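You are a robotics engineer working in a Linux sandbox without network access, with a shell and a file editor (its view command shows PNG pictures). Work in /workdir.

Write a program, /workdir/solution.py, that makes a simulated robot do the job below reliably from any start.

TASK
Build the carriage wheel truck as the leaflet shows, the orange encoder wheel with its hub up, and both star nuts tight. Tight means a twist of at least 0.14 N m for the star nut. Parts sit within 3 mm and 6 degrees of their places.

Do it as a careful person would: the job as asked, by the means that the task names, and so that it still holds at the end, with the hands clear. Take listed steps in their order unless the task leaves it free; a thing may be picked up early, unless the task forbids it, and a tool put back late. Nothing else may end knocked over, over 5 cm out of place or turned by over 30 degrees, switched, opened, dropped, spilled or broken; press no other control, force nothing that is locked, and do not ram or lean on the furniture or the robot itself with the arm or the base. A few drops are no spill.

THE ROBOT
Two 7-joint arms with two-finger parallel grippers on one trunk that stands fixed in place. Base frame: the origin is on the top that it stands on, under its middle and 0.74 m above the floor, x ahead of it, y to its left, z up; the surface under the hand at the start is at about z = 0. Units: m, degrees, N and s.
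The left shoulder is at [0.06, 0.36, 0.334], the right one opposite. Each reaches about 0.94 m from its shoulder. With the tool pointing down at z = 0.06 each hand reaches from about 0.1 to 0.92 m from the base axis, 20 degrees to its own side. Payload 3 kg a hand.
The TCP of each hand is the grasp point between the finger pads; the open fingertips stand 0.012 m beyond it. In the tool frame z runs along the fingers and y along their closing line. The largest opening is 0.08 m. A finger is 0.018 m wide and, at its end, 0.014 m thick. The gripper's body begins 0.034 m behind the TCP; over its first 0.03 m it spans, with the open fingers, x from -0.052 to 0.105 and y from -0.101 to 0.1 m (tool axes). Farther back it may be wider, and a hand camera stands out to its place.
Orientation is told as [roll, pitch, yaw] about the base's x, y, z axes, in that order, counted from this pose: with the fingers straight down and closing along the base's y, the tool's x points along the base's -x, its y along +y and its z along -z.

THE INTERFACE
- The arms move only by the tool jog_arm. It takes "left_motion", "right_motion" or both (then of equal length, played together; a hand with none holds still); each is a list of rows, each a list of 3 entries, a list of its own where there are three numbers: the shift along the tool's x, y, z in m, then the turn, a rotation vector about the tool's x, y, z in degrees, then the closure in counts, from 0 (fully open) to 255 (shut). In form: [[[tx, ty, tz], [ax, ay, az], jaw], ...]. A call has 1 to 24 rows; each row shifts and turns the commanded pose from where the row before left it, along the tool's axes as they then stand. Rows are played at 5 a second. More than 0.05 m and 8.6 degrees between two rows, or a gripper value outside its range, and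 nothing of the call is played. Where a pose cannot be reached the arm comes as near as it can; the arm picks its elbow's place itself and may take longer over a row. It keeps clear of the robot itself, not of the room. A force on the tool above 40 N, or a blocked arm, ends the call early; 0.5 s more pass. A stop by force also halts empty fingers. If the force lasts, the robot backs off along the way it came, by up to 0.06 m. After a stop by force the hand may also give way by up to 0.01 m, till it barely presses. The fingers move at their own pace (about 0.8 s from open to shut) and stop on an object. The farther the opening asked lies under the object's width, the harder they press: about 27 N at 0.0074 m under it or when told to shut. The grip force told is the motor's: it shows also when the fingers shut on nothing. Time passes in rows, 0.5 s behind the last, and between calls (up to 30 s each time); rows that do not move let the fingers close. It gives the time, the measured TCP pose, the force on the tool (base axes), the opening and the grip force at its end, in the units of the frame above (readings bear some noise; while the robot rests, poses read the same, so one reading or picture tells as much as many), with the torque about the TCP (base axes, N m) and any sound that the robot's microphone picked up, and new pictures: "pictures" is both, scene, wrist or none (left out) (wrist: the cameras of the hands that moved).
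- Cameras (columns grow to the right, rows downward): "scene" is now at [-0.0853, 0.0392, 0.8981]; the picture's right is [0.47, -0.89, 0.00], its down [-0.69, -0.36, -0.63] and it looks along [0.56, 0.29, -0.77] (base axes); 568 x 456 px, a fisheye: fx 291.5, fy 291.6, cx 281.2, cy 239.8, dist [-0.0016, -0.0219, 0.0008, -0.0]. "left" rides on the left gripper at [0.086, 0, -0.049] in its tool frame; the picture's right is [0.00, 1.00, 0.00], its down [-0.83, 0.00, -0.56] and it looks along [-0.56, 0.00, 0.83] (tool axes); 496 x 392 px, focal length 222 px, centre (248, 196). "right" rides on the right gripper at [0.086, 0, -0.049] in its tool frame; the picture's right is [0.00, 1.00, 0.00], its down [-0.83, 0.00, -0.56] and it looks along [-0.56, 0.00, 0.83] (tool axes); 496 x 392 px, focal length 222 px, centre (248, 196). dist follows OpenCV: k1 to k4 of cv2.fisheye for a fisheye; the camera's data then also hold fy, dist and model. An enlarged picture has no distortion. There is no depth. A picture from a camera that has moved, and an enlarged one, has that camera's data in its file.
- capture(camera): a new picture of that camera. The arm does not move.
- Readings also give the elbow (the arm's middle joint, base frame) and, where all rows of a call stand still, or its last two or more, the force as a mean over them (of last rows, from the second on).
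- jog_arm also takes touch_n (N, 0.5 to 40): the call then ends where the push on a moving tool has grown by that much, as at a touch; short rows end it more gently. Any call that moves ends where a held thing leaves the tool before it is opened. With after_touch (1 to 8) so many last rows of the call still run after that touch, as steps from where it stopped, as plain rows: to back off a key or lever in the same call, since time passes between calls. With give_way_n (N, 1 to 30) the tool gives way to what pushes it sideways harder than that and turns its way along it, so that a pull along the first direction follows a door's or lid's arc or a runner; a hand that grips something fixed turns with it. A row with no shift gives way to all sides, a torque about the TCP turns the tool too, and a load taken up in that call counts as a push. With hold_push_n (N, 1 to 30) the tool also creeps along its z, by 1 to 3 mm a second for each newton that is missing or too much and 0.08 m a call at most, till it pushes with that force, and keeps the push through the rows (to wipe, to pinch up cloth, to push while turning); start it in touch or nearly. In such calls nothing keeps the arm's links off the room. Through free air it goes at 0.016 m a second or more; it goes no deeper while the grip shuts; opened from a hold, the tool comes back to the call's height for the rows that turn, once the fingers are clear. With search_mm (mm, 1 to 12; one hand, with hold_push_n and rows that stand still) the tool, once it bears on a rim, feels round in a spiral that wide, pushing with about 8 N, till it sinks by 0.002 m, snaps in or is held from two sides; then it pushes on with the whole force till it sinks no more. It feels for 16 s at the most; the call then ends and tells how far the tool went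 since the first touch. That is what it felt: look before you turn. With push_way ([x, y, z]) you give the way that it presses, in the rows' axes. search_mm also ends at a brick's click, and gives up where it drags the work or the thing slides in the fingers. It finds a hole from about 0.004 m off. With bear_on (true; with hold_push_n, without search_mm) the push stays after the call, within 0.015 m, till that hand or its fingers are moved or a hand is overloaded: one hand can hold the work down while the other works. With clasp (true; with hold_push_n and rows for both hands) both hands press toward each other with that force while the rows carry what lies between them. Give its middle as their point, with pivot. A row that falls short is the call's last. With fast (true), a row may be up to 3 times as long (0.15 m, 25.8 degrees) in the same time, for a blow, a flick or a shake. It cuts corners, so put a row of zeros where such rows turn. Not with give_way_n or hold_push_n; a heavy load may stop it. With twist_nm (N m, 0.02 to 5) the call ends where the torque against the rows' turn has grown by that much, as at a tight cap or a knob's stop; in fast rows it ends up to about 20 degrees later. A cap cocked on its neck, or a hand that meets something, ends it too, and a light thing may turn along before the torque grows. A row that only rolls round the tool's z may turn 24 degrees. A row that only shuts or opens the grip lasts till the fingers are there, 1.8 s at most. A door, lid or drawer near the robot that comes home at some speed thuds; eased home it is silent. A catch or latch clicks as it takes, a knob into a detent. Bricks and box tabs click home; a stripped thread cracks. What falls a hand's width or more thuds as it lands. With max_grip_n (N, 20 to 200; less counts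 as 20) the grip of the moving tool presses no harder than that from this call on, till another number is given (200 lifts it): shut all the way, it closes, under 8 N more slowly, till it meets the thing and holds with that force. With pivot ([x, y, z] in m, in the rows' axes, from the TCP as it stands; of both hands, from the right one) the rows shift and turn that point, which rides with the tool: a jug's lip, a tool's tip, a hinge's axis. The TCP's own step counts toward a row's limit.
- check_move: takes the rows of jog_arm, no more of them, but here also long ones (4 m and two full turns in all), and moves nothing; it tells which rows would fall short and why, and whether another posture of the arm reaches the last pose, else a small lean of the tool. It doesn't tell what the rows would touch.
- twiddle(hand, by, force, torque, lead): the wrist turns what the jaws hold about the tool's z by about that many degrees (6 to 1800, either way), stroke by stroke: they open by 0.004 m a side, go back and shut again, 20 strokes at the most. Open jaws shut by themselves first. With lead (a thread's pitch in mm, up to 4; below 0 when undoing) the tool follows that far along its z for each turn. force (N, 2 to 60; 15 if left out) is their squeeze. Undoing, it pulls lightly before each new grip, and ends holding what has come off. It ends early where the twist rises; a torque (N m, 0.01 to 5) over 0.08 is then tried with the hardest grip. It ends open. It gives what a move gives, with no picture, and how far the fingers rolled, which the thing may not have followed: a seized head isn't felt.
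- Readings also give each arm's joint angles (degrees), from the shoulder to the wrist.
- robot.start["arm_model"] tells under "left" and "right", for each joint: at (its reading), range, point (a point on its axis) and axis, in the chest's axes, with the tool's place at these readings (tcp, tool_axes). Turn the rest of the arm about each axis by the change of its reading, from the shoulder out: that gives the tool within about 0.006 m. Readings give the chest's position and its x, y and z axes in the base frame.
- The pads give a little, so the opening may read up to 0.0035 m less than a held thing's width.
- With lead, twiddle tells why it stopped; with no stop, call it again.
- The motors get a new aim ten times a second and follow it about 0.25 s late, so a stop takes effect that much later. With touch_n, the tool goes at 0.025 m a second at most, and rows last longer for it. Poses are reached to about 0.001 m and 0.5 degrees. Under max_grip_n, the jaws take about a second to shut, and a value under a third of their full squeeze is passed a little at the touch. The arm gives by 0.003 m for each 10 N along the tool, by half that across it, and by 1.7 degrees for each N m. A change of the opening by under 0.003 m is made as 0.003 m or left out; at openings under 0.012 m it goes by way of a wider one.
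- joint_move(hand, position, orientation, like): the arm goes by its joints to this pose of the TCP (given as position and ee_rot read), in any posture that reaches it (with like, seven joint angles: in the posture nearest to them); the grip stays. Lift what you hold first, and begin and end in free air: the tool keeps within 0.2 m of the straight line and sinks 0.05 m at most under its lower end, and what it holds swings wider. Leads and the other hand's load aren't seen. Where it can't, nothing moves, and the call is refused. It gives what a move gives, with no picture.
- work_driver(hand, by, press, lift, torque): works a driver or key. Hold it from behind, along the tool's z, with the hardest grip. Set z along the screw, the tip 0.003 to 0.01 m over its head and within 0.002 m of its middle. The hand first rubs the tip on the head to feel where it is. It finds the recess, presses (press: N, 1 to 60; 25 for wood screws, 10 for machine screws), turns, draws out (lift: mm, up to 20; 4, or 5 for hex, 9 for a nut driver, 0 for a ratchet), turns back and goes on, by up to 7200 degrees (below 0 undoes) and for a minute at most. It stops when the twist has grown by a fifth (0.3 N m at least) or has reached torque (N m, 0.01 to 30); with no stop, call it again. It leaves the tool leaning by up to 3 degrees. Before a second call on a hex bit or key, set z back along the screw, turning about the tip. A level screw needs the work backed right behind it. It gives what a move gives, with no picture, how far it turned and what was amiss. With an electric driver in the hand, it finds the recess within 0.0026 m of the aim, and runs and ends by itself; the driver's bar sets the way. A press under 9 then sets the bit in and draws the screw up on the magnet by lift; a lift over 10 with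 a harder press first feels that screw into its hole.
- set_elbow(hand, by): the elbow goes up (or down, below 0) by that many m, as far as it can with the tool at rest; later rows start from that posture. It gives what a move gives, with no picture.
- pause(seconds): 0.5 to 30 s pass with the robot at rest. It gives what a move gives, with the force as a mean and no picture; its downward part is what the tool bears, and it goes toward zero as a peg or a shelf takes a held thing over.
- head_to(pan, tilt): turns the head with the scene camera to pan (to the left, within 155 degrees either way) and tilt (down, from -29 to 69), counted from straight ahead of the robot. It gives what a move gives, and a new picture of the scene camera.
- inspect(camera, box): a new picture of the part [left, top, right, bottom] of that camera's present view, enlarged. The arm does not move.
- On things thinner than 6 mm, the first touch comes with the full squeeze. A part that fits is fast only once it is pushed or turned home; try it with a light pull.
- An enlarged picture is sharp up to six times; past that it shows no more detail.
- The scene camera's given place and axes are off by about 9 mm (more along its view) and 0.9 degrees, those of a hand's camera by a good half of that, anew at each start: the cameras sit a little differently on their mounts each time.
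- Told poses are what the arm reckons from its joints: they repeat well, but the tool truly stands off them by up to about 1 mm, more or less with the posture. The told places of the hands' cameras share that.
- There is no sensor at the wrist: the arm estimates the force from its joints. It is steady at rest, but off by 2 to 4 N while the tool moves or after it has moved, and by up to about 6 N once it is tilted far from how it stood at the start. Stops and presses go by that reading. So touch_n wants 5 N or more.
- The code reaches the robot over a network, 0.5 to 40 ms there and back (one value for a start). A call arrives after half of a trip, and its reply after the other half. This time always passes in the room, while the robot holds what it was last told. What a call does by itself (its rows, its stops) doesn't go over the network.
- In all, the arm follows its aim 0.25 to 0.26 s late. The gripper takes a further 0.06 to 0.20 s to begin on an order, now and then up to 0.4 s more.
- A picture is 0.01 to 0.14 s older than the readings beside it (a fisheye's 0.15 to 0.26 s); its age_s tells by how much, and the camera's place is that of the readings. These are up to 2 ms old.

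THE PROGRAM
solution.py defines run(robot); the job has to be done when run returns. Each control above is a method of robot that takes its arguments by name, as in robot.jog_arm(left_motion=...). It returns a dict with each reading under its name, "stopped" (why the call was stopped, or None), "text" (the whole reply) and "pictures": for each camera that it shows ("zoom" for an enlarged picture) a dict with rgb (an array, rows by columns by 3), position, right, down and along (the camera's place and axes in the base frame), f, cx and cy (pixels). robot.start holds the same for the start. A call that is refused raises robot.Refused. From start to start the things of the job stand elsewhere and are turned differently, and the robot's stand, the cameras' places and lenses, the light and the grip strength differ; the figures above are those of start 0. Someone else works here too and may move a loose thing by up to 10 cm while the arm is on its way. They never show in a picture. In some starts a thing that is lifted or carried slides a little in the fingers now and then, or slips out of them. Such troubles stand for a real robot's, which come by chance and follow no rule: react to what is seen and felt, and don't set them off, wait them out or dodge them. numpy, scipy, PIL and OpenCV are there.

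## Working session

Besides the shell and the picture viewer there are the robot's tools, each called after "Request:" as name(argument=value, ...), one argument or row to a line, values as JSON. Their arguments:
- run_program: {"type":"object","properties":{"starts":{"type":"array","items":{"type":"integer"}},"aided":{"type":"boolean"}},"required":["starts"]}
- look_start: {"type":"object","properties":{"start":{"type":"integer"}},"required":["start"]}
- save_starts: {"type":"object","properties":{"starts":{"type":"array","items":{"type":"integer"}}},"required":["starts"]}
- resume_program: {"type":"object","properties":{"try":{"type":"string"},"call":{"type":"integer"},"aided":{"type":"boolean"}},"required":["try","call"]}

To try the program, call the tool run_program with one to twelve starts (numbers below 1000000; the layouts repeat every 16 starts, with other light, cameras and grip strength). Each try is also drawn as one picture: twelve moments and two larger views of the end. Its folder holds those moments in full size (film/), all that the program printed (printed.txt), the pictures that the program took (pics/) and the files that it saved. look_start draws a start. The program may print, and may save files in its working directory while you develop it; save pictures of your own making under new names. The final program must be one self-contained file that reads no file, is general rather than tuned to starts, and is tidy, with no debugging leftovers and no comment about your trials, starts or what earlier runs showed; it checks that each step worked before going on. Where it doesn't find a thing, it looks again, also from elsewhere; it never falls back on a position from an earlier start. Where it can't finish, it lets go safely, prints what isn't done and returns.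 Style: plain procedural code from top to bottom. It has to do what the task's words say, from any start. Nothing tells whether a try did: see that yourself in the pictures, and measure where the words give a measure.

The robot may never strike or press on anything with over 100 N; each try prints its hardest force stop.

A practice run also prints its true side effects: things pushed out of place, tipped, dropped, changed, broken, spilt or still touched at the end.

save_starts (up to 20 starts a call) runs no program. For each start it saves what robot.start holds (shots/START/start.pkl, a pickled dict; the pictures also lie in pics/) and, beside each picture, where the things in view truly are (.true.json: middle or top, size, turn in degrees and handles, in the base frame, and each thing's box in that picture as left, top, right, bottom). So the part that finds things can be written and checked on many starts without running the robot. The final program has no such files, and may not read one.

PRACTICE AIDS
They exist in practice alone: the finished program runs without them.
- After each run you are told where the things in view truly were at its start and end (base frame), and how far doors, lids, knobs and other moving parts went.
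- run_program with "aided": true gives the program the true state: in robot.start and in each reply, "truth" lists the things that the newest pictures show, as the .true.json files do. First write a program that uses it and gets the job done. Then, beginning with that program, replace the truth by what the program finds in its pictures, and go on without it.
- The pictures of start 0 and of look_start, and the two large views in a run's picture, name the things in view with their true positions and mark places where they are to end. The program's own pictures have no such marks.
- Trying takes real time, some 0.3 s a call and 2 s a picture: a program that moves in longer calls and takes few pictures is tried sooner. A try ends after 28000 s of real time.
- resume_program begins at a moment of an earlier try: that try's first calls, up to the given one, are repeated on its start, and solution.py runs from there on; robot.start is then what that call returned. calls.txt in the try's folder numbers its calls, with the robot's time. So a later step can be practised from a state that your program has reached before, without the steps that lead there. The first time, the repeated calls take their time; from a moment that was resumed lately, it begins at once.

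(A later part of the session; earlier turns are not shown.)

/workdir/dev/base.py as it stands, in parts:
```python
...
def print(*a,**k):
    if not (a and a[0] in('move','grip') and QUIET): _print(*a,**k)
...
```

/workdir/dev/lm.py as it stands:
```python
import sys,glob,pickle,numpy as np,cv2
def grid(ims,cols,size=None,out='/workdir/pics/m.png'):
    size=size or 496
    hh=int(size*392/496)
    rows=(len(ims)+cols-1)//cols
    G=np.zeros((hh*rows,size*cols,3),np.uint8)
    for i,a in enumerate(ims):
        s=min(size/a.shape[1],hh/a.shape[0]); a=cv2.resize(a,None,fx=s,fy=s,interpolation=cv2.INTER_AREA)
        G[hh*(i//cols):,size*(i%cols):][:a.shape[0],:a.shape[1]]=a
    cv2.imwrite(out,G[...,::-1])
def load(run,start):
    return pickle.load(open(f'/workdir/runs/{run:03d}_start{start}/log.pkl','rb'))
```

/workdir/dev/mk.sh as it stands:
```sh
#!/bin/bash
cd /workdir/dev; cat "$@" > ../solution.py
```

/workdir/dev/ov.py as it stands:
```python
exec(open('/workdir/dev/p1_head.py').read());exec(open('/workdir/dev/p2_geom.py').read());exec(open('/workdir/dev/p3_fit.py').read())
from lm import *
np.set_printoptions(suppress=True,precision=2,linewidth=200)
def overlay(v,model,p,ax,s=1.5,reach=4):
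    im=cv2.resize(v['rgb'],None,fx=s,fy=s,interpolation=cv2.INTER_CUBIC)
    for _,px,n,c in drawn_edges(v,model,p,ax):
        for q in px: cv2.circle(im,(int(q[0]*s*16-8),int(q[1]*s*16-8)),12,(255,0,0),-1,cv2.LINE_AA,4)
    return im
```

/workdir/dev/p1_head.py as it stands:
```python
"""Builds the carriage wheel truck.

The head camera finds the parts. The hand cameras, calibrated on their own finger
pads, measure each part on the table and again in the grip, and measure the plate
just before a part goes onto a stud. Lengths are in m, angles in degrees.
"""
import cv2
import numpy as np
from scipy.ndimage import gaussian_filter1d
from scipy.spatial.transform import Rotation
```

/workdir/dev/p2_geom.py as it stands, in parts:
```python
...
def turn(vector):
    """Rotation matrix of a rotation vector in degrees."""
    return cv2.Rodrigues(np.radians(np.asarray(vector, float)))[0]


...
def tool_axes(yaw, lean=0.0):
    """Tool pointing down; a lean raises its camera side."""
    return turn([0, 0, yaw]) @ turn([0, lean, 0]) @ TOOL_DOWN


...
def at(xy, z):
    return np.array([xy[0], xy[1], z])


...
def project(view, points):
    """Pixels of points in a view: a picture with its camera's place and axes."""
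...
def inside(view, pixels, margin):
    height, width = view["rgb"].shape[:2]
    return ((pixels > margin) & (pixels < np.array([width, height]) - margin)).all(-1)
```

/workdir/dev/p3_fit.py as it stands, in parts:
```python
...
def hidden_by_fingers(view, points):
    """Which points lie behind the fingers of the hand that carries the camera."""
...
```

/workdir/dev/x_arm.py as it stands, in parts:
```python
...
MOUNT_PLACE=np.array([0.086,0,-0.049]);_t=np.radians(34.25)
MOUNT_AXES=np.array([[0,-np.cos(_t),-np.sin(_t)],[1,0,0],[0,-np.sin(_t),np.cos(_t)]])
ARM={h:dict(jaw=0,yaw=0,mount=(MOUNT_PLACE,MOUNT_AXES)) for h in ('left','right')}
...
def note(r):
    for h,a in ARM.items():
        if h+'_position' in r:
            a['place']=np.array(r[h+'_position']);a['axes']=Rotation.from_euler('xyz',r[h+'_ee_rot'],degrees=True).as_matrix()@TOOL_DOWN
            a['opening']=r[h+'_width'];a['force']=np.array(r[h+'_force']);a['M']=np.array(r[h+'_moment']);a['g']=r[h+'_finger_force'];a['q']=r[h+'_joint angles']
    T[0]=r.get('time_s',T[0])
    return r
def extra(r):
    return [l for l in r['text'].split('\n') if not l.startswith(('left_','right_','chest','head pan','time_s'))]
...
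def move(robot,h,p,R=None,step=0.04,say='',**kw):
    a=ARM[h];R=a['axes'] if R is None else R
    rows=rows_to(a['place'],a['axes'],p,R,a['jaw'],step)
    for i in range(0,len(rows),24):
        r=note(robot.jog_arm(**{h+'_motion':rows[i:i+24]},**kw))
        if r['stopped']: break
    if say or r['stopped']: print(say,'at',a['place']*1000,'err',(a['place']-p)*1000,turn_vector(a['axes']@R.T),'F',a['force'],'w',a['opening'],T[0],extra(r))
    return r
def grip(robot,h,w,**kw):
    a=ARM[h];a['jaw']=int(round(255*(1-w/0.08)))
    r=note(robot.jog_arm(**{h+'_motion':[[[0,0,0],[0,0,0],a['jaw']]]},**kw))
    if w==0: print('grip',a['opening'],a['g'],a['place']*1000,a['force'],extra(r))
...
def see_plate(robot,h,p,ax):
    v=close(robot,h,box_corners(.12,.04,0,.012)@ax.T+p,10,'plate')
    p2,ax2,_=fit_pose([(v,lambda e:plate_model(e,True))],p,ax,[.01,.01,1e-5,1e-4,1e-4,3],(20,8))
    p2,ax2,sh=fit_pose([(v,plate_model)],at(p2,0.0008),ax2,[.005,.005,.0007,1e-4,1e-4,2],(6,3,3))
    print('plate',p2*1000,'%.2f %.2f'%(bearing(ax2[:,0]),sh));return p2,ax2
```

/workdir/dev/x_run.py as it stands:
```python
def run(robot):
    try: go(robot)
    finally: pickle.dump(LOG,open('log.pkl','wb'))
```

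Request:
resume_program(
  try="012_start13",
  call=205,
  aided=true,
)

```text
start 13: the program ran to its end; ended at 375 s after 33 calls; force stops 0; side effects: none; picture: runs/015_start13/film.png
truly, at the start (base frame, m): truck plate middle [0.27, -0.023, 0.038], turned -88.0 degrees; brass spacer middle [0.441, 0.19, 0.005], turned -42.0 degrees; grooved wheel middle [0.387, 0.122, 0.009], turned -180.0 degrees; brass spacer middle [0.428, -0.195, 0.005], turned -180.0 degrees; grooved wheel middle [0.154, 0.019, 0.009], turned -131.0 degrees; encoder wheel middle [0.398, -0.259, 0.013], turned -172.0 degrees; keeper bar middle [0.412, -0.064, 0.005], turned -77.0 degrees; star nut middle [0.307, 0.352, 0.008], turned 7.0 degrees; star nut middle [0.357, -0.42, 0.008], turned 146.0 degrees; leaflet middle [0.64, -0.038, 0.133], turned -90.0 degrees
truly, at the end (base frame, m): truck plate middle [0.269, -0.023, 0.038], turned -88.0 degrees; grooved wheel middle [0.266, 0.056, 0.023], turned 163.0 degrees; brass spacer middle [0.379, -0.165, 0.005], turned -179.0 degrees; grooved wheel middle [0.272, -0.103, 0.033], turned 137.0 degrees; encoder wheel middle [0.269, -0.023, 0.039], turned -178.0 degrees; keeper bar middle [0.268, -0.024, 0.056], turned -88.0 degrees; star nut middle [0.307, 0.352, 0.008], turned 7.0 degrees; star nut middle [0.271, -0.103, 0.071], turned -123.0 degrees; leaflet middle [0.64, -0.038, 0.133], turned -90.0 degrees
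s far along as the tool got ["right joints allow a turn about the tool's z of: [160.0, -160.0]", "stopped in row 7 (right hand): the force on the tool changed by as much as was asked; the commanded pose now lies on the row's line, as far along as the tool got"]
roll [ 272.8 -102.7   86.6] [0.0, 0.0, 29.9] F [ 2.6 -6.1 -1.4] M [-0.08 -0.09  0.02] 0.0311 19.8 201.4 None ["right joints allow a turn about the tool's z of: [90.0, -230.0]"]
roll [ 272.9 -104.3   86.5] [-0.2, -0.1, -30.0] F [ 0.1 -8.   1. ] M [-0.11  0.03  0.02] 0.0311 79.9 203.1 None ["right joints allow a turn about the tool's z of: [40.0, -290.0]"]
roll [ 271.9 -104.7   86.3] [-0.3, -0.2, -69.3] F [  3.2 -11.5  -3.2] M [0.05 0.03 0.09] 0.0311 118.7 204.6 None ['right hand out of reach, approached as far as the arm can: row 3 (row 3: joint 7 at its end (1 is at the shoulder); short by 0.0 m and 6.0 degrees)', "right joints allow a turn about the tool's z of: [0.0, -320.0]"]
roll [ 271.8 -104.7   86.3] [-0.4, -0.2, -69.2] F [  2.6 -10.5  -0.9] M [-0.09  0.4   0.12] 0.0311 118.6 205.3 None ['right hand out of reach, approached as far as the arm can: row 1 (row 1: joint 7 at its end (1 is at the shoulder); short by 0.0 m and 15.0 degrees)', "right joints allow a turn about the tool's z of: [0.0, -320.0]"]
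pull [ 271.8 -104.6   86.4] [-0.3, -0.3, -69.6] F [ 2.  -3.7 -2.5] M [-0.11  0.2   0.05] 0.031 119.4 206.2 stopped in row 2 (right hand): the force on the tool changed by as much as was asked; the commanded pose now lies on the row's line, as far along as the tool got ["right joints allow a turn about the tool's z of: [0.0, -320.0]", "stopped in row 2 (right hand): the force on the tool changed by as much as was asked; the commanded pose now lies on the row's line, as far along as the tool got"]
pause [ 271.8 -104.6   86.4] [0.0, -0.1, -69.3] F [-2.1 -7.5  4.2] M [-0.15  0.24 -0.07] 0.031 118.9 207.2 None []
tw [ 270.7 -102.9   84.8] [0.4, 0.0, 110.5] F [-0.1 -0.9 -0.5] M [-0.03  0.1  -0.05] 0.0481 -60.3 267.5 None ['fingers rolled: 720.0', 'strokes: 6']
tw [ 270.8 -103.9   81.2] [0.8, 0.0, -50.0] F [-0.2 -1.9  0.4] M [0.18 0.22 0.05] 0.0477 102.7 332.3 None ['fingers rolled: 1060.0', 'strokes: 7']
tw [ 270.6 -104.    79.7] [-0.7, 0.3, 162.0] F [ 0.2 -0.9 -0.1] M [-0.15  0.2  -0.07] 0.0476 -108.0 367.0 the twist at the wrist rose to the torque asked for ['fingers rolled: 199.0', 'strokes: 4', 'stopped: the twist at the wrist rose to the torque asked for']
plate [268.09 -24.03   0.12] -88.40 0.79
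```

```bash
cat /workdir/runs/015_start13/printed.txt | head -5
```

```text
held [ 1.4   0.07 17.4 ] 1.0
fine 4 [-0.27  0.   -0.1 ]
down [ 271.4 -102.2   87. ] [0.1, 0.0, 90.1] F [-0.5  1.  -4.1] M [ 0.08  0.26 -0.08] 0.0311 -40.6 199.8 stopped in row 7 (right hand): the force on the tool changed by as much as was asked; the commanded pose now lies on the row's line, as far along as the tool got ["right joints allow a turn about the tool's z of: [160.0, -160.0]", "stopped in row 7 (right hand): the force on the tool changed by as much as was asked; the commanded pose now lies on the row's line, as far along as the tool got"]
roll [ 272.8 -102.7   86.6] [0.0, 0.0, 29.9] F [ 2.6 -6.1 -1.4] M [-0.08 -0.09  0.02] 0.0311 19.8 201.4 None ["right joints allow a turn about the tool's z of: [90.0, -230.0]"]
roll [ 272.9 -104.3   86.5] [-0.2, -0.1, -30.0] F [ 0.1 -8.   1. ] M [-0.11  0.03  0.02] 0.0311 79.9 203.1 None ["right joints allow a turn about the tool's z of: [40.0, -290.0]"]
```

```bash
cd /workdir/dev; tail -8 ../runs/015_start13/calls.txt; cat > e9.py <<'EOF'
def settle(robot): note(robot.pause(seconds=0.5))
def go(robot):
    note(robot.start);h='right';a=ARM[h]
    settle(robot);a['jaw']=100
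    p=np.array([-1.52,.92,-1.28])*-1e-3;ax=turn([-.27,-.07,.38]);a['mount']=(ax.T@(MOUNT_PLACE-p),ax.T@MOUNT_AXES)
    def st(t,r):
        tr=[(x['name'][:5],x['centre'],x['yaw']) for x in r.get('truth',[]) if x['name'] in('truck plate','star nut')]
        print(t,a['place']*1000,r[h+'_ee_rot'][2],'F',a['force'],'M',a['M'],a['opening'],r['stopped'],[x for x in extra(r) if 'allow' not in x and 'truth' not in x][:3],tr)
    move(robot,h,a['place'],tool_axes(90));settle(robot);st('free',note(robot.pause(seconds=.5)))
    grip(robot,h,0);st('grip',note(robot.pause(seconds=.5)))
    for i in range(22):
        r=note(robot.jog_arm(right_motion=[[[0,0,0],[0,0,2 if i<12 else 4],255]]+[[[0,0,0],[0,0,0],255]]*3,pictures='wrist' if i%3==0 else 'none'));st('roll',r)
    grip(robot,h,.06)
    move(robot,h,at(a['place'],.135));move(robot,h,[.322,-.023,.135],tool_axes(0));settle(robot);see_plate(robot,h,np.array([.27,-.023,0]),turn([0,0,-88]))
EOF
./mk.sh p1_head.py p2_geom.py p3_fit.py x_arm.py x_run.py e9.py
```

```text
231 332.3 s inspect
232 367.0 s twiddle
233 367.0 s inspect
234 367.9 s jog_arm
235 368.8 s jog_arm
236 373.7 s jog_arm
237 374.7 s pause
238 374.7 s inspect
```

Request:
resume_program(
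  try="015_start13",
  call=233,
  aided=true,
)

```text
start 13: the program ran to its end; ended at 408 s after 33 calls; force stops 0; side effects: none; picture: runs/016_start13/film.png
truly, at the start (base frame, m): truck plate middle [0.27, -0.023, 0.038], turned -88.0 degrees; brass spacer middle [0.441, 0.19, 0.005], turned -42.0 degrees; grooved wheel middle [0.387, 0.122, 0.009], turned -180.0 degrees; brass spacer middle [0.428, -0.195, 0.005], turned -180.0 degrees; grooved wheel middle [0.154, 0.019, 0.009], turned -131.0 degrees; encoder wheel middle [0.398, -0.259, 0.013], turned -172.0 degrees; keeper bar middle [0.412, -0.064, 0.005], turned -77.0 degrees; star nut middle [0.307, 0.352, 0.008], turned 7.0 degrees; star nut middle [0.357, -0.42, 0.008], turned 146.0 degrees; leaflet middle [0.64, -0.038, 0.133], turned -90.0 degrees
truly, at the end (base frame, m): truck plate middle [0.269, -0.023, 0.038], turned -88.0 degrees; grooved wheel middle [0.266, 0.056, 0.023], turned 163.0 degrees; brass spacer middle [0.379, -0.165, 0.005], turned -179.0 degrees; grooved wheel middle [0.272, -0.103, 0.033], turned 137.0 degrees; encoder wheel middle [0.269, -0.023, 0.039], turned -178.0 degrees; keeper bar middle [0.268, -0.024, 0.056], turned -88.0 degrees; star nut middle [0.307, 0.352, 0.008], turned 7.0 degrees; star nut middle [0.271, -0.103, 0.071], turned -125.0 degrees; leaflet middle [0.64, -0.038, 0.133], turned -90.0 degrees
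.269, -0.023, 0.038], -88.0), ('star ', [0.307, 0.352, 0.008], 7.0), ('star ', [0.271, -0.103, 0.071], -125.0)]
roll [ 270.7 -103.3   79.9] 66.7 F [ 0.   0.9 -1.6] M [-0.09  0.05  0.19] 0.0305 None [] [('truck', [0.269, -0.023, 0.038], -88.0), ('star ', [0.307, 0.352, 0.008], 7.0), ('star ', [0.271, -0.103, 0.071], -125.0)]
roll [ 270.6 -104.    79.7] 62.5 F [-1.2 -0.9  2.7] M [-0.1   0.09  0.47] 0.0309 None [] [('truck', [0.269, -0.023, 0.038], -88.0), ('star ', [0.307, 0.352, 0.008], 7.0), ('star ', [0.271, -0.103, 0.071], -125.0)]
roll [ 270.6 -104.    79.7] 58.8 F [-1.4 -0.9 -0.2] M [0.03 0.07 0.18] 0.0311 None [] [('truck', [0.269, -0.023, 0.038], -88.0), ('star ', [0.307, 0.352, 0.008], 7.0), ('star ', [0.271, -0.103, 0.071], -125.0)]
roll [ 270.7 -103.9   79.7] 54.6 F [-1.1 -1.6  2.1] M [-0.01  0.07  0.24] 0.0312 None [] [('truck', [0.269, -0.023, 0.038], -88.0), ('star ', [0.307, 0.352, 0.008], 7.0), ('star ', [0.271, -0.103, 0.071], -125.0)]
roll [ 270.7 -103.8   79.7] 50.4 F [-0.1 -0.8  1.8] M [-0.09  0.02  0.03] 0.0311 None [] [('truck', [0.269, -0.023, 0.038], -88.0), ('star ', [0.307, 0.352, 0.008], 7.0), ('star ', [0.271, -0.103, 0.071], -125.0)]
roll [ 270.7 -103.8   79.7] 46.3 F [ 0.6 -0.2  0.1] M [-0.05  0.17  0.04] 0.0308 None [] [('truck', [0.269, -0.023, 0.038], -88.0), ('star ', [0.307, 0.352, 0.008], 7.0), ('star ', [0.271, -0.103, 0.071], -125.0)]
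roll [ 270.7 -103.8   79.6] 42.4 F [ 1.5 -1.6 -0.6] M [-0.06  0.09  0.05] 0.0305 None [] [('truck', [0.269, -0.023, 0.038], -88.0), ('star ', [0.307, 0.352, 0.008], 7.0), ('star ', [0.271, -0.103, 0.071], -125.0)]
roll [ 270.8 -103.6   79.6] 38.8 F [ 1.6 -1.   0.7] M [-0.09  0.25  0.32] 0.0304 None [] [('truck', [0.269, -0.023, 0.038], -88.0), ('star ', [0.307, 0.352, 0.008], 7.0), ('star ', [0.271, -0.103, 0.071], -125.0)]
roll [ 270.9 -103.6   79.6] 35.0 F [-1.1 -1.2  3.3] M [-0.03  0.31  0.21] 0.0306 None [] [('truck', [0.269, -0.023, 0.038], -88.0), ('star ', [0.307, 0.352, 0.008], 7.0), ('star ', [0.271, -0.103, 0.071], -125.0)]
roll [ 271.  -103.5   79.5] 30.9 F [ 2.6 -2.   0.7] M [0.06 0.15 0.22] 0.031 None [] [('truck', [0.269, -0.023, 0.038], -88.0), ('star ', [0.307, 0.352, 0.008], 7.0), ('star ', [0.271, -0.103, 0.071], -125.0)]
roll [ 271.1 -103.5   79.5] 26.6 F [ 0.  -1.   3.6] M [-0.06  0.37  0.21] 0.0312 None [] [('truck', [0.269, -0.023, 0.038], -88.0), ('star ', [0.307, 0.352, 0.008], 7.0), ('star ', [0.271, -0.103, 0.071], -125.0)]
plate [268.25 -23.68   0.22] -88.46 0.79
```

```bash
cat /workdir/runs/016_start13/printed.txt | cut -c1-260
```

```text
free [ 270.8 -103.8   80.2] 90.3 F [-0.4 -0.2  1.3] M [-0.05  0.17 -0.07] 0.0476 None [] [('truck', [0.269, -0.023, 0.038], -88.0), ('star ', [0.307, 0.352, 0.008], 7.0), ('star ', [0.271, -0.103, 0.071], -123.0)]
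grip 0.0311 28.9 [ 270.6 -103.8   80.2] [-0.7 -1.2  1.6] ["right joints allow a turn about the tool's z of: [150.0, -170.0]"]
grip [ 270.6 -103.8   80.2] 90.3 F [-2.3 -0.9  1.6] M [ 0.08  0.16 -0.1 ] 0.0311 None [] [('truck', [0.269, -0.023, 0.038], -88.0), ('star ', [0.307, 0.352, 0.008], 7.0), ('star ', [0.271, -0.103, 0.071], -123.0)]
roll [ 270.5 -103.8   80.2] 88.6 F [ 0.4 -0.2 -0.8] M [ 0.1   0.24 -0.13] 0.0311 None [] [('truck', [0.269, -0.023, 0.038], -88.0), ('star ', [0.307, 0.352, 0.008], 7.0), ('star ', [0.271, -0.103, 0.071], -125.0)]
roll [ 270.5 -103.7   80.2] 86.6 F [-2.   1.2  1.5] M [-0.04  0.12  0.19] 0.0312 None [] [('truck', [0.269, -0.023, 0.038], -88.0), ('star ', [0.307, 0.352, 0.008], 7.0), ('star ', [0.271, -0.103, 0.071], -125.0)]
roll [ 270.5 -103.6   80.2] 84.6 F [ 0.6 -2.2 -0.9] M [ 0.12 -0.04  0.44] 0.0312 None [] [('truck', [0.269, -0.023, 0.038], -88.0), ('star ', [0.307, 0.352, 0.008], 7.0), ('star ', [0.271, -0.103, 0.071], -125.0)]
roll [ 270.5 -103.6   80.1] 82.5 F [ 0.7 -1.5 -0.3] M [ 0.18 -0.07  0.32] 0.0312 None [] [('truck', [0.269, -0.023, 0.038], -88.0), ('star ', [0.307, 0.352, 0.008], 7.0), ('star ', [0.271, -0.103, 0.071], -125.0)]
roll [ 270.5 -103.6   80.1] 80.5 F [-0.3 -0.6  0.6] M [ 0.06 -0.2   0.19] 0.0311 None [] [('truck', [0.269, -0.023, 0.038], -88.0), ('star ', [0.307, 0.352, 0.008], 7.0), ('star ', [0.271, -0.103, 0.071], -125.0)]
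roll [ 270.5 -103.6   80.1] 78.3 F [ 0.7  0.5 -0.4] M [-0.04 -0.05  0.05] 0.0309 None [] [('truck', [0.269, -0.023, 0.038], -88.0), ('star ', [0.307, 0.352, 0.008], 7.0), ('star ', [0.271, -0.103, 0.071], -125.0)]
roll [ 270.5 -103.6   80.1] 76.4 F [ 0.2 -1.7  2.6] M [-0.04  0.13  0.06] 0.0308 None [] [('truck', [0.269, -0.023, 0.038], -88.0), ('star ', [0.307, 0.352, 0.008], 7.0), ('star ', [0.271, -0.103, 0.071], -125.0)]
roll [ 270.5 -103.6   80.1] 74.4 F [2.6 0.2 0.5] M [-0.18  0.15 -0.16] 0.0306 None [] [('truck', [0.269, -0.023, 0.038], -88.0), ('star ', [0.307, 0.352, 0.008], 7.0), ('star ', [0.271, -0.103, 0.071], -125.0)]
roll [ 270.5 -103.6   80. ] 72.5 F [-1.  -1.3  0.6] M [ 0.13  0.1  -0.26] 0.0305 None [] [('truck', [0.269, -0.023, 0.038], -88.0), ('star ', [0.307, 0.352, 0.008], 7.0), ('star ', [0.271, -0.103, 0.071], -125.0)]
roll [ 270.5 -103.6   80. ] 70.5 F [-2.4 -1.2  3.1] M [-0.03  0.25  0.07] 0.0304 None [] [('truck', [0.269, -0.023, 0.038], -88.0), ('star ', [0.307, 0.352, 0.008], 7.0), ('star ', [0.271, -0.103, 0.071], -125.0)]
roll [ 270.6 -103.4   80. ] 68.7 F [ 1.9 -0.5  0.3] M [-0.03  0.1   0.24] 0.0304 None [] [('truck', [0.269, -0.023, 0.038], -88.0), ('star ', [0.307, 0.352, 0.008], 7.0), ('star ', [0.271, -0.103, 0.071], -125.0)]
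roll [ 270.7 -103.3   79.9] 66.7 F [ 0.   0.9 -1.6] M [-0.09  0.05  0.19] 0.0305 None [] [('truck', [0.269, -0.023, 0.038], -88.0), ('star ', [0.307, 0.352, 0.008], 7.0), ('star ', [0.271, -0.103, 0.071], -125.0)]
roll [ 270.6 -104.    79.7] 62.5 F [-1.2 -0.9  2.7] M [-0.1   0.09  0.47] 0.0309 None [] [('truck', [0.269, -0.023, 0.038], -88.0), ('star ', [0.307, 0.352, 0.008], 7.0), ('star ', [0.271, -0.103, 0.071], -125.0)]
roll [ 270.6 -104.    79.7] 58.8 F [-1.4 -0.9 -0.2] M [0.03 0.07 0.18] 0.0311 None [] [('truck', [0.269, -0.023, 0.038], -88.0), ('star ', [0.307, 0.352, 0.008], 7.0), ('star ', [0.271, -0.103, 0.071], -125.0)]
roll [ 270.7 -103.9   79.7] 54.6 F [-1.1 -1.6  2.1] M [-0.01  0.07  0.24] 0.0312 None [] [('truck', [0.269, -0.023, 0.038], -88.0), ('star ', [0.307, 0.352, 0.008], 7.0), ('star ', [0.271, -0.103, 0.071], -125.0)]
roll [ 270.7 -103.8   79.7] 50.4 F [-0.1 -0.8  1.8] M [-0.09  0.02  0.03] 0.0311 None [] [('truck', [0.269, -0.023, 0.038], -88.0), ('star ', [0.307, 0.352, 0.008], 7.0), ('star ', [0.271, -0.103, 0.071], -125.0)]
roll [ 270.7 -103.8   79.7] 46.3 F [ 0.6 -0.2  0.1] M [-0.05  0.17  0.04] 0.0308 None [] [('truck', [0.269, -0.023, 0.038], -88.0), ('star ', [0.307, 0.352, 0.008], 7.0), ('star ', [0.271, -0.103, 0.071], -125.0)]
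roll [ 270.7 -103.8   79.6] 42.4 F [ 1.5 -1.6 -0.6] M [-0.06  0.09  0.05] 0.0305 None [] [('truck', [0.269, -0.023, 0.038], -88.0), ('star ', [0.307, 0.352, 0.008], 7.0), ('star ', [0.271, -0.103, 0.071], -125.0)]
roll [ 270.8 -103.6   79.6] 38.8 F [ 1.6 -1.   0.7] M [-0.09  0.25  0.32] 0.0304 None [] [('truck', [0.269, -0.023, 0.038], -88.0), ('star ', [0.307, 0.352, 0.008], 7.0), ('star ', [0.271, -0.103, 0.071], -125.0)]
roll [ 270.9 -103.6   79.6] 35.0 F [-1.1 -1.2  3.3] M [-0.03  0.31  0.21] 0.0306 None [] [('truck', [0.269, -0.023, 0.038], -88.0), ('star ', [0.307, 0.352, 0.008], 7.0), ('star ', [0.271, -0.103, 0.071], -125.0)]
roll [ 271.  -103.5   79.5] 30.9 F [ 2.6 -2.   0.7] M [0.06 0.15 0.22] 0.031 None [] [('truck', [0.269, -0.023, 0.038], -88.0), ('star ', [0.307, 0.352, 0.008], 7.0), ('star ', [0.271, -0.103, 0.071], -125.0)]
roll [ 271.1 -103.5   79.5] 26.6 F [ 0.  -1.   3.6] M [-0.06  0.37  0.21] 0.0312 None [] [('truck', [0.269, -0.023, 0.038], -88.0), ('star ', [0.307, 0.352, 0.008], 7.0), ('star ', [0.271, -0.103, 0.071], -125.0)]
plate [268.25 -23.68   0.22] -88.46 0.79
```

```bash
cd /workdir/dev; python3 -c "
from lm import *
L=load(10,13)
M=load(15,13)
grid([L[i]['rgb'] for i in (68,69,70)]+[M[i]['rgb'] for i in (1,5,6)],3,560)
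"; cat e3.py; grep -v "^\[" ../runs/008_start6/printed.txt | head -20 | cut -c1-500; python3 -c "
import pickle
s=pickle.load(open('/workdir/shots/0/start.pkl','rb'));print(s['arm_model']); print(s.keys())"
```

```text
def run(robot):
    note(robot.start)
    up=lambda h: np.array([min(S[h]['p'][0],0.55),S[h]['p'][1],0.40])
    both(robot,up('left'),ori(0),up('right'),ori(0))
    both(robot,[0.33,0.70,0.42],ori(45),[0.33,-0.70,0.42],ori(-45))
    places=[(0.021,-0.228),(0.029,-0.086),(0.113,0.213),(0.148,0.209),(0.234,0.373),(0.25,-0.334),(0.088,0.129),(0.115,0.038),(0.139,0.008),(0.175,-0.205),(0.279,-0.496),(0.224,-0.278),(0.114,0.188),(0.125,-0.012)]
    out={}
    for h,sg in (('left',1),('right',-1)):
        move(robot,h,[0.38,sg*0.2,0.3],ori(-sg*25))
        t0=time.time()
        for P in places:
            head=np.degrees(np.arctan2(P[1]-sg*0.36,P[0]-0.06))
            line=''
            for pitch in (0,15,30,45):
                for dy in range(-90,181,30):
                    yaw=head-sg*dy
                    y0=-sg*25
                    Rm=ori((y0+yaw)/2,pitch/2);R=ori(yaw,pitch)
                    hov=np.array([*P,0.12])-R[:,2]*0.0; mid=(S[h]['p']+hov)/2
                    rows=rows_to(S[h]['p'],S[h]['R'],mid,Rm,0,5,400)+rows_to(mid,Rm,hov,R,0,5,400)+rows_to(hov,R,[*P,0.015],R,0,5,400)
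                    t=robot.check_move(**{h+'_motion':rows})['text']
                    out[h,P,pitch,dy]=t
                    line+='#' if 'short' not in t else 'a' if 'another posture' in t else '.' if 'no clear posture' in t else '?'
                line+=' '
            print(h[0],'%6.3f %6.3f'%P,line)
        print(time.time()-t0)
        if h=='right':
            move(robot,h,[0.22,-0.05,0.25],ori(150,-40))
            shot(robot,h)
            move(robot,h,[0.10,-0.1,0.25],ori(100,-30))
            shot(robot,h)
        move(robot,h,[0.38,sg*0.2,0.3],ori(-sg*25))
        move(robot,h,[0.33,sg*0.7,0.42],ori(sg*45))
    pickle.dump(out,open('reach.pkl','wb'))
    dump()
move left [0.38 0.2  0.3 ] err [ 2.2  0.1 -1.1] 0.2 F [ 0.4 -0.9  0.7] w 0.08 t 8.5
l  0.021 -0.228 .......... .......... .......... ........a# 
l  0.029 -0.086 .......aaa .a........ .#aaa..... .#..a..... 
l  0.113  0.213 ........aa .......... .......... ..###a.... 
l  0.148  0.209 ........aa .......... .a###a.... .#####.... 
l  0.234  0.373 ........aa .a..a..... .a###a.... .#####.... 
l  0.250 -0.334 ..a..aaaa. ##a..aaa.. ##........ #......... 
l  0.088  0.129 aaaaaaaaaa a#aa##aaaa ##.##.a.a. ##.#...... 
l  0.115  0.038 .#..####.. ###..###.. ###....... ###....... 
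l  0.139  0.008 .######### ####.####. ####.#.#.. ####...... 
l  0.175 -0.205 #..####..# #...aa...# ##.......# ##......## 
l  0.279 -0.496 .......... .......... .......... .......... 
l  0.224 -0.278 .#..####.. .#...a.... ##........ ##........ 
l  0.114  0.188 ........aa ..a..a..a. .####a.... .#####.... 
l  0.125 -0.012 ..#..####. ####.####. ####...... ####...... 
132.69817972183228
move left [0.38 0.2  0.3 ] err [0.4 0.  0.2] 0.22 F [ 0.5 -0.3  0. ] w 0.08 t 10.5
move left [0.33 0.7  0.42] err [1.  0.1 0.4] 0.49 F [ 1.8 -1.1 -0.8] w 0.08 t 13.4
move right [ 0.38 -0.2   0.3 ] err [ 0.7 -0.9 -1. ] 0.25 F [ 0.9 -2.2 -0.9] w 0.08 t 16.5
r  0.021 -0.228 .......... .......... .......... ..##...... 
{'left': {'at': [5.04, -19.93, 3.07, 141.97, 1.24, 57.85, 7.23], 'range': [[-164.0, 164.0], [-99.0, 99.0], [-164.0, 164.0], [6.0, 174.0], [-164.0, 164.0], [-33.0, 179.0], [-209.0, 119.0]], 'point': [[0.06, 0.36, 0.0], [0.06, 0.36, 0.0], [-0.0473, 0.3695, 0.2971], [0.0295, 0.3583, 0.3252], [0.3955, 0.3097, 0.1913], [0.3955, 0.3097, 0.1913], [0.483, 0.2986, 0.0844]], 'axis': [[0.0, 0.0, -1.0], [0.0878, 0.9961, 0.0], [0.3395, -0.0299, -0.9401], [0.1379, 0.9903, 0.0183], [-0.8407, 0.1073, 0.5308], [0.1266, 0.992, 0.0], [-0.0015, 0.0002, 1.0]], 'slides': [False, False, False, False, False, False, False], 'tcp': [0.4831, 0.2986, -0.0156], 'tool_axes': [[-1.0, 0.0007, -0.0015], [0.0007, 1.0, -0.0002], [0.0015, -0.0002, -1.0]]}, 'right': {'at': [10.91, 3.45, 4.97, 124.61, -0.4, 51.98, 16.06], 'range': [[-164.0, 164.0], [-99.0, 99.0], [-164.0, 164.0], [6.0, 174.0], [-164.0, 164.0], [-33.0, 179.0], [-209.0, 119.0]], 'point': [[0.06, -0.36, 0.0], [0.06, -0.36, 0.0], [0.0787, -0.3564, 0.3155], [0.1579, -0.3339, 0.3105], [0.4974, -0.2364, 0.1388], [0.4974, -0.2364, 0.1388], [0.5819, -0.212, 0.0317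]], 'axis': [[0.0, 0.0, 1.0], [-0.1892, 0.9819, 0.0], [0.0592, 0.0114, 0.9982], [-0.2734, 0.9619, 0.0052], [0.7565, 0.2184, -0.6164], [-0.2776, 0.9607, -0.0003], [-0.0005, -0.0004, -1.0]], 'slides': [False, False, False, False, False, False, False], 'tcp': [0.5819, -0.2121, -0.0683], 'tool_axes': [[-1.0, -0.001, 0.0005], [-0.001, 1.0, -0.0004], [-0.0005, -0.0004, -1.0]]}}
dict_keys(['stopped', 'text', 'time_s', 'left_position', 'left_ee_rot', 'left_force', 'left_moment', 'left_width', 'left_finger_force', 'left_joint angles', 'left_elbow', 'right_position', 'right_ee_rot', 'right_force', 'right_moment', 'right_width', 'right_finger_force', 'right_joint angles', 'right_elbow', 'chest position', 'chest axes', 'head pan, tilt', 'pictures', 'arm_model'])
```

View /workdir/pics/m.png

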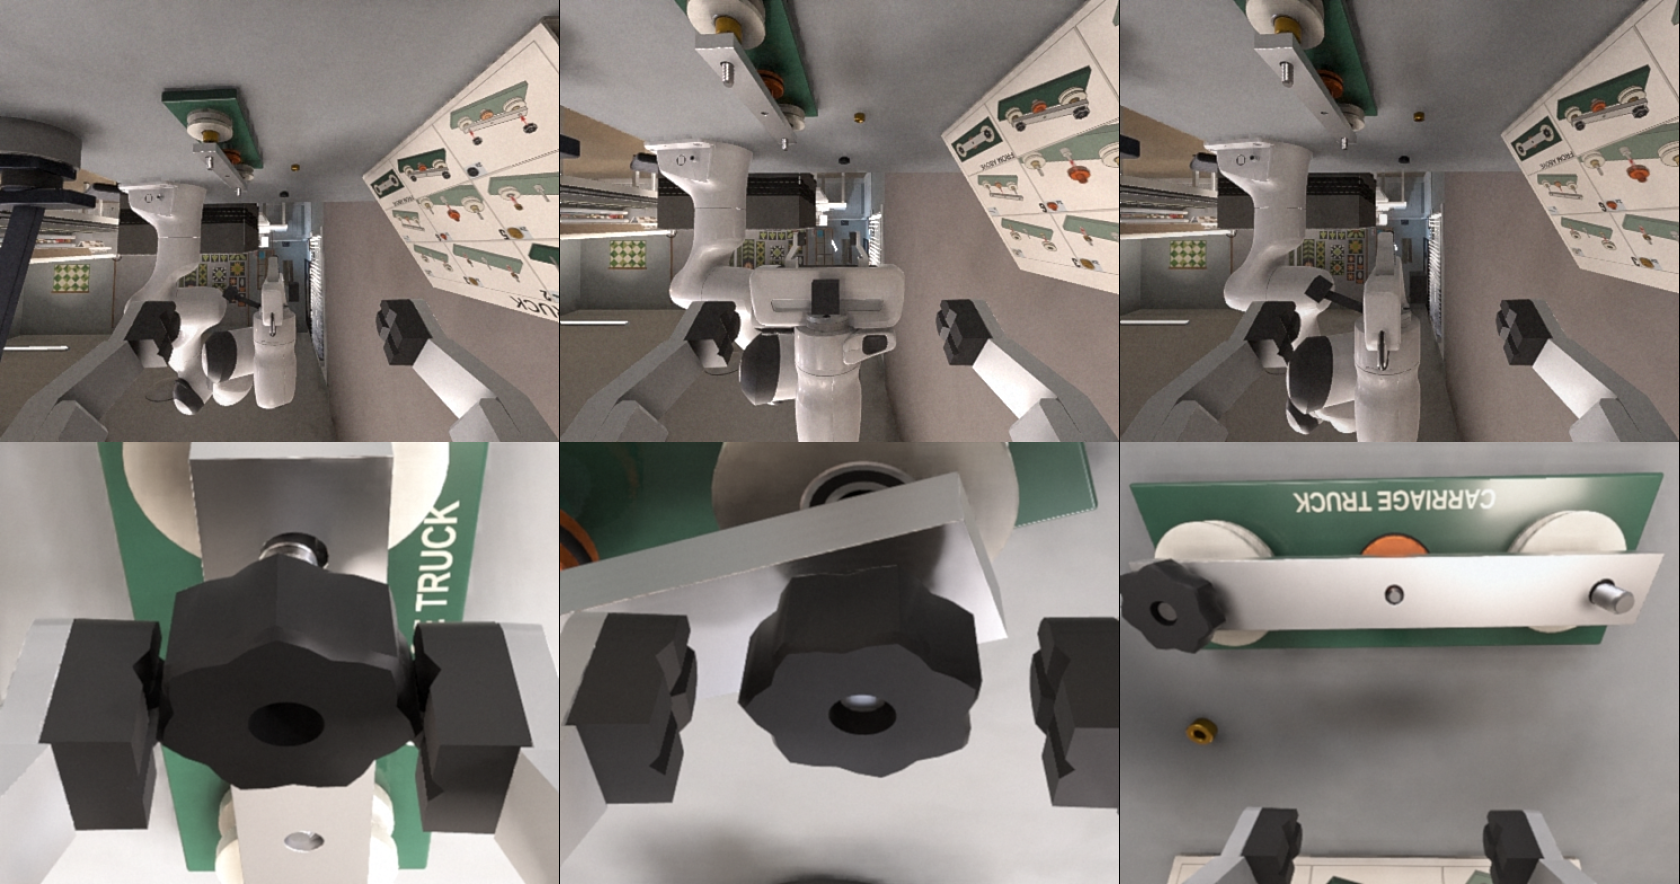

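```bash
cd /workdir/dev; cat > t4.py <<'EOF'
from ov import *
L=load(10,13);ims=[]
for i in (70,69):
    v=L[i]
    X,Z=np.meshgrid(np.arange(-.15,.15,.0004),np.arange(.27,-.03,-.0004))
    P=np.stack([.33+X,X*0-.1,.2+Z],-1)
    uv=project(v,P).astype(np.float32)-.5
    im=cv2.remap(v['rgb'],uv[...,0],uv[...,1],cv2.INTER_CUBIC)
    for k in range(0,750,50):
        im[k+25,::4]=(255,0,0);im[::4,k+25]=(255,0,0)
        cv2.putText(im,'%d'%(270-(k+25)*.4),(0,k+22),0,.4,(255,255,0));cv2.putText(im,'%d'%(-150+(k+25)*.4),(k+15,12),0,.4,(255,255,0))
    ims.append(im)
cv2.imwrite('/workdir/pics/m.png',np.hstack(ims)[...,::-1])
EOF
python3 t4.py; tail -16 ../runs/008_start6/printed.txt; python3 -c "
import pickle
o=pickle.load(open('/workdir/runs/008_start6/reach.pkl','rb'))
seen=set()
import re
for k,t in o.items():
    s=re.sub(r'[-0-9.]+','N',t)
    if s not in seen and len(seen)<9: seen.add(s);print(k,t[:700]);print()
"
```

```text
r  0.148  0.209 ...###.... #........# #........# #.......## 
r  0.234  0.373 ..a..aaaa. ..#....... #......... #......... 
r  0.250 -0.334 .a..a..aaa .aaaaa..aa .#####.... .#####.... 
r  0.088  0.129 ########## ###aa##### ##aaaa.#.# ##a..a.a.. 
r  0.115  0.038 #.##.####a ####..###. ####...... ####...... 
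r  0.139  0.008 ########## ####.####. ####.#.... ####...... 
r  0.175 -0.205 .....a.aaa .aaaaa..aa .#####.... .#####.... 
r  0.279 -0.496 aaaaaaaaaa #######aaa #######aaa #######aa. 
r  0.224 -0.278 ........aa .aa..a..a. .a####.... .#####.... 
r  0.114  0.188 ..aaaa.... ........#. ........## #........# 
r  0.125 -0.012 .##.#####. ###..###.. ###..#.... ###....... 
107.10399460792542
move right [ 0.22 -0.05  0.25] err [-0.4 -0.3  0.3] 0.28 F [ 0.8 -0.8  0.6] w 0.08 t 21.6
move right [ 0.1  -0.1   0.25] err [56.4 22.8  0.2] 23.69 F [-0.1 -0.7  0.6] w 0.08 t 23.3
move right [ 0.38 -0.2   0.3 ] err [-0.8  0.1 -0.1] 0.32 F [-0.2 -0.8 -0.3] w 0.08 t 26.4
move right [ 0.33 -0.7   0.42] err [ 0.6  1.1 -1.3] 0.2 F [-0.1  0.  -1.1] w 0.08 t 30.2
('left', (0.021, -0.228), 0, -90) left hand would fall short: row 2, 3 (row 2: the arm would meet the other arm; short by 0.074 m and 3.0 degrees; no clear posture reaches the last pose from here)

('left', (0.021, -0.228), 0, -30) left hand would fall short: row 2, 3 (row 2: the arm would meet the other arm; short by 0.072 m and 5.0 degrees; no clear posture reaches the last pose from here; it does with the tool turned by [-27.0, -13.0, 0.0] degrees about the base axes)

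('left', (0.021, -0.228), 15, 120) left hand would fall short: row 2, 3 (row 2: the arm would meet the robot's body; short by 0.021 m and 7.0 degrees; no clear posture reaches the last pose from here)

('left', (0.021, -0.228), 30, 150) left hand would fall short: row 2, 3 (row 2: the arm would meet the robot's body; short by 0.005 m and 2.0 degrees; no clear posture reaches the last pose from here; it does with the tool turned by [-13.0, -7.0, 0.0] degrees about the base axes)

('left', (0.021, -0.228), 30, 180) left hand would fall short: row 3 (row 3: the arm would meet the robot's body; short by 0.05 m and 0.0 degrees; no clear posture reaches the last pose from here; it does with the tool turned by [-20.0, 20.0, -11.0] degrees about the base axes)

('left', (0.021, -0.228), 45, 150) left hand would fall short: row 3 (row 3: the arm would meet the robot's body; short by 0.106 m and 1.0 degrees; another posture of the arm reaches the last pose)

('left', (0.021, -0.228), 45, 180) every row is in reach

('left', (0.029, -0.086), 0, 120) left hand would fall short: row 2, 3 (row 2: the arm would meet the robot's body; short by 0.059 m and 23.0 degrees; another posture of the arm reaches the last pose)

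('left', (0.029, -0.086), 30, -90) left hand would fall short: row 3 (row 3: the arm would meet the robot's body; short by 0.051 m and 0.0 degrees; no clear posture reaches the last pose from here)
```

View /workdir/pics/m.png

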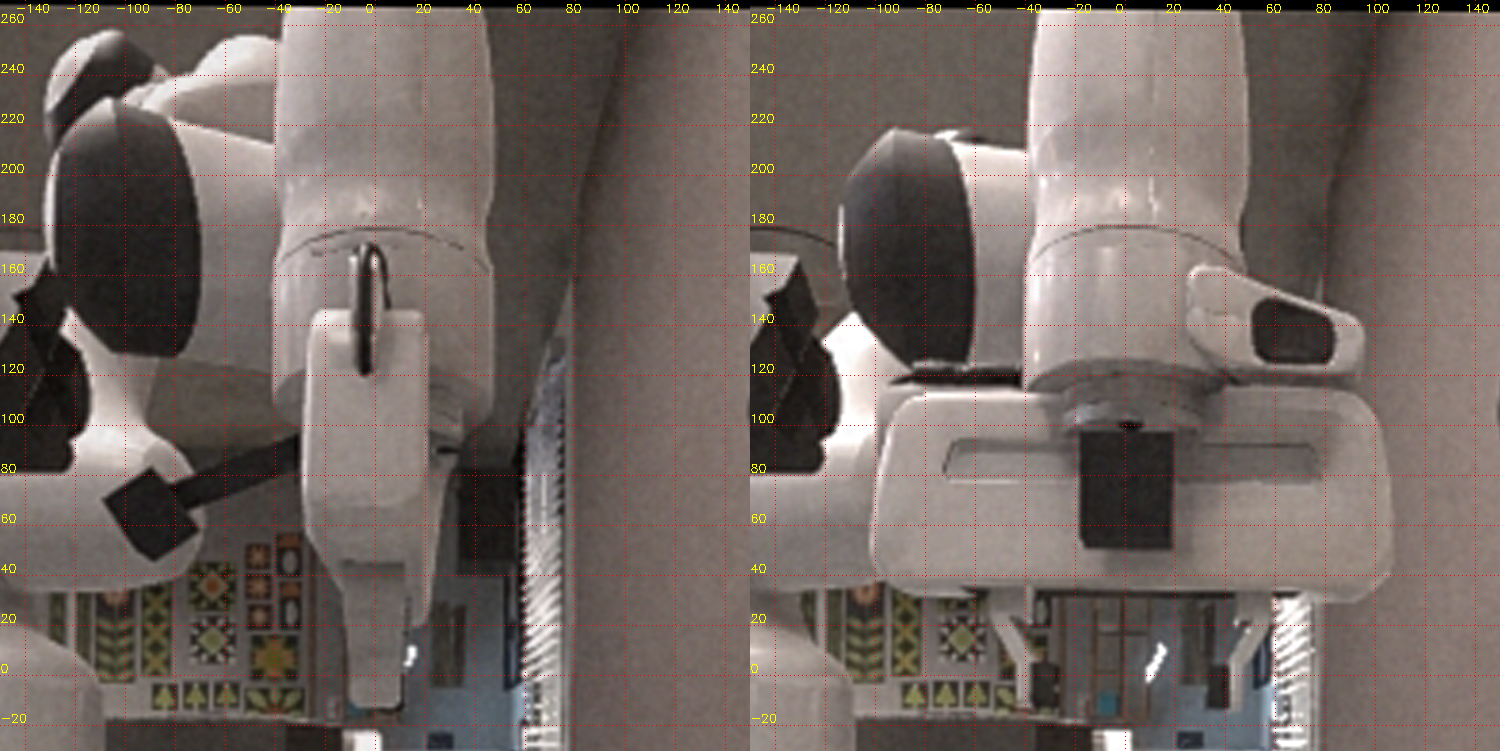

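```bash
cd /workdir/dev; cat > p4_find.py <<'EOF'

# ---------------------------------------------------------------- finding things in a top view

def top_view(views, x0, x1, y0, y1):
    """The views laid flat on the table, a pixel to the millimetre. Rows run along x, columns along y."""
    x, y = np.meshgrid(np.arange(x0, x1, 0.001), np.arange(y0, y1, 0.001), indexing="ij")
    points = np.stack([x, y, 0 * x + 0.01], -1)
    rgb, seen = np.zeros(points.shape, np.uint8), np.zeros(x.shape, bool)
    for view in views:
        pixels = project(view, points).astype(np.float32)
        shown = inside(view, pixels, 1) & ~hidden_by_fingers(view, points.reshape(-1, 3)).reshape(x.shape)
        rgb[shown] = cv2.remap(view["rgb"], pixels - 0.5, None, cv2.INTER_LINEAR)[shown]
        seen |= shown
    logs = np.log(rgb.astype(np.float32) + 8)
    logs -= np.median(logs[seen], 0) if seen.any() else 0
    logs[~seen] = 0
    r, g, b = np.moveaxis(logs, -1, 0)
    return dict(corner=np.array([x0, y0]), points=points, seen=seen, light=(r + g + b) / 3, red=r - g, yellow=g - b)


def ring_mean(image, inner, outer):
    radius = np.hypot(*np.mgrid[-outer:outer + 1, -outer:outer + 1])
    kernel = ((radius >= inner) & (radius <= outer)).astype(np.float32)
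    return cv2.filter2D(image, -1, kernel / kernel.sum(), borderType=cv2.BORDER_REPLICATE)


def peaks(top, score, spacing):
    """Places where a score passes 1, the best first."""
    found, score = [], score.astype(np.float32)
    while score.max() > 1 and len(found) < 12:
        row, column = np.unravel_index(score.argmax(), score.shape)
        found.append((float(score.max()), top["corner"] + np.array([row, column]) / 1000))
        cv2.circle(score, (int(column), int(row)), spacing, 0, -1)
    return found
EOF
cat > t5.py <<'EOF'
from ov import *
exec(open('p4_find.py').read())
import json,glob
LAY=json.load(open('layouts.json'))
def hv(p): return dict(rgb=p['rgb'],f=p['f'],cx=p['cx'],cy=p['cy'],place=np.array(p['position']),axes=np.array([p['right'],p['down'],p['along']]).T)
def views(s):
    d=glob.glob(f'/workdir/runs/00[67]_start{s}')[0]
    return [hv(l['pic']) for l in pickle.load(open(d+'/log.pkl','rb'))[1:]]
if __name__=='__main__':
    import time
    ims=[]
    for s in (0,10,8):
        t=time.time();top=top_view(views(s),-.08,.68,-.6,.6);print(time.time()-t)
        for k,g in (('light',120),('red',250),('yellow',150)):
            ims.append(np.dstack([(128+g*top[k][::-1,::-1]).clip(0,255).astype(np.uint8)]*3))
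    grid(ims,3,620)
EOF
OMP_NUM_THREADS=1 python3 t5.py
```

```text
0.6928653717041016
0.6268503665924072
0.5880825519561768
```

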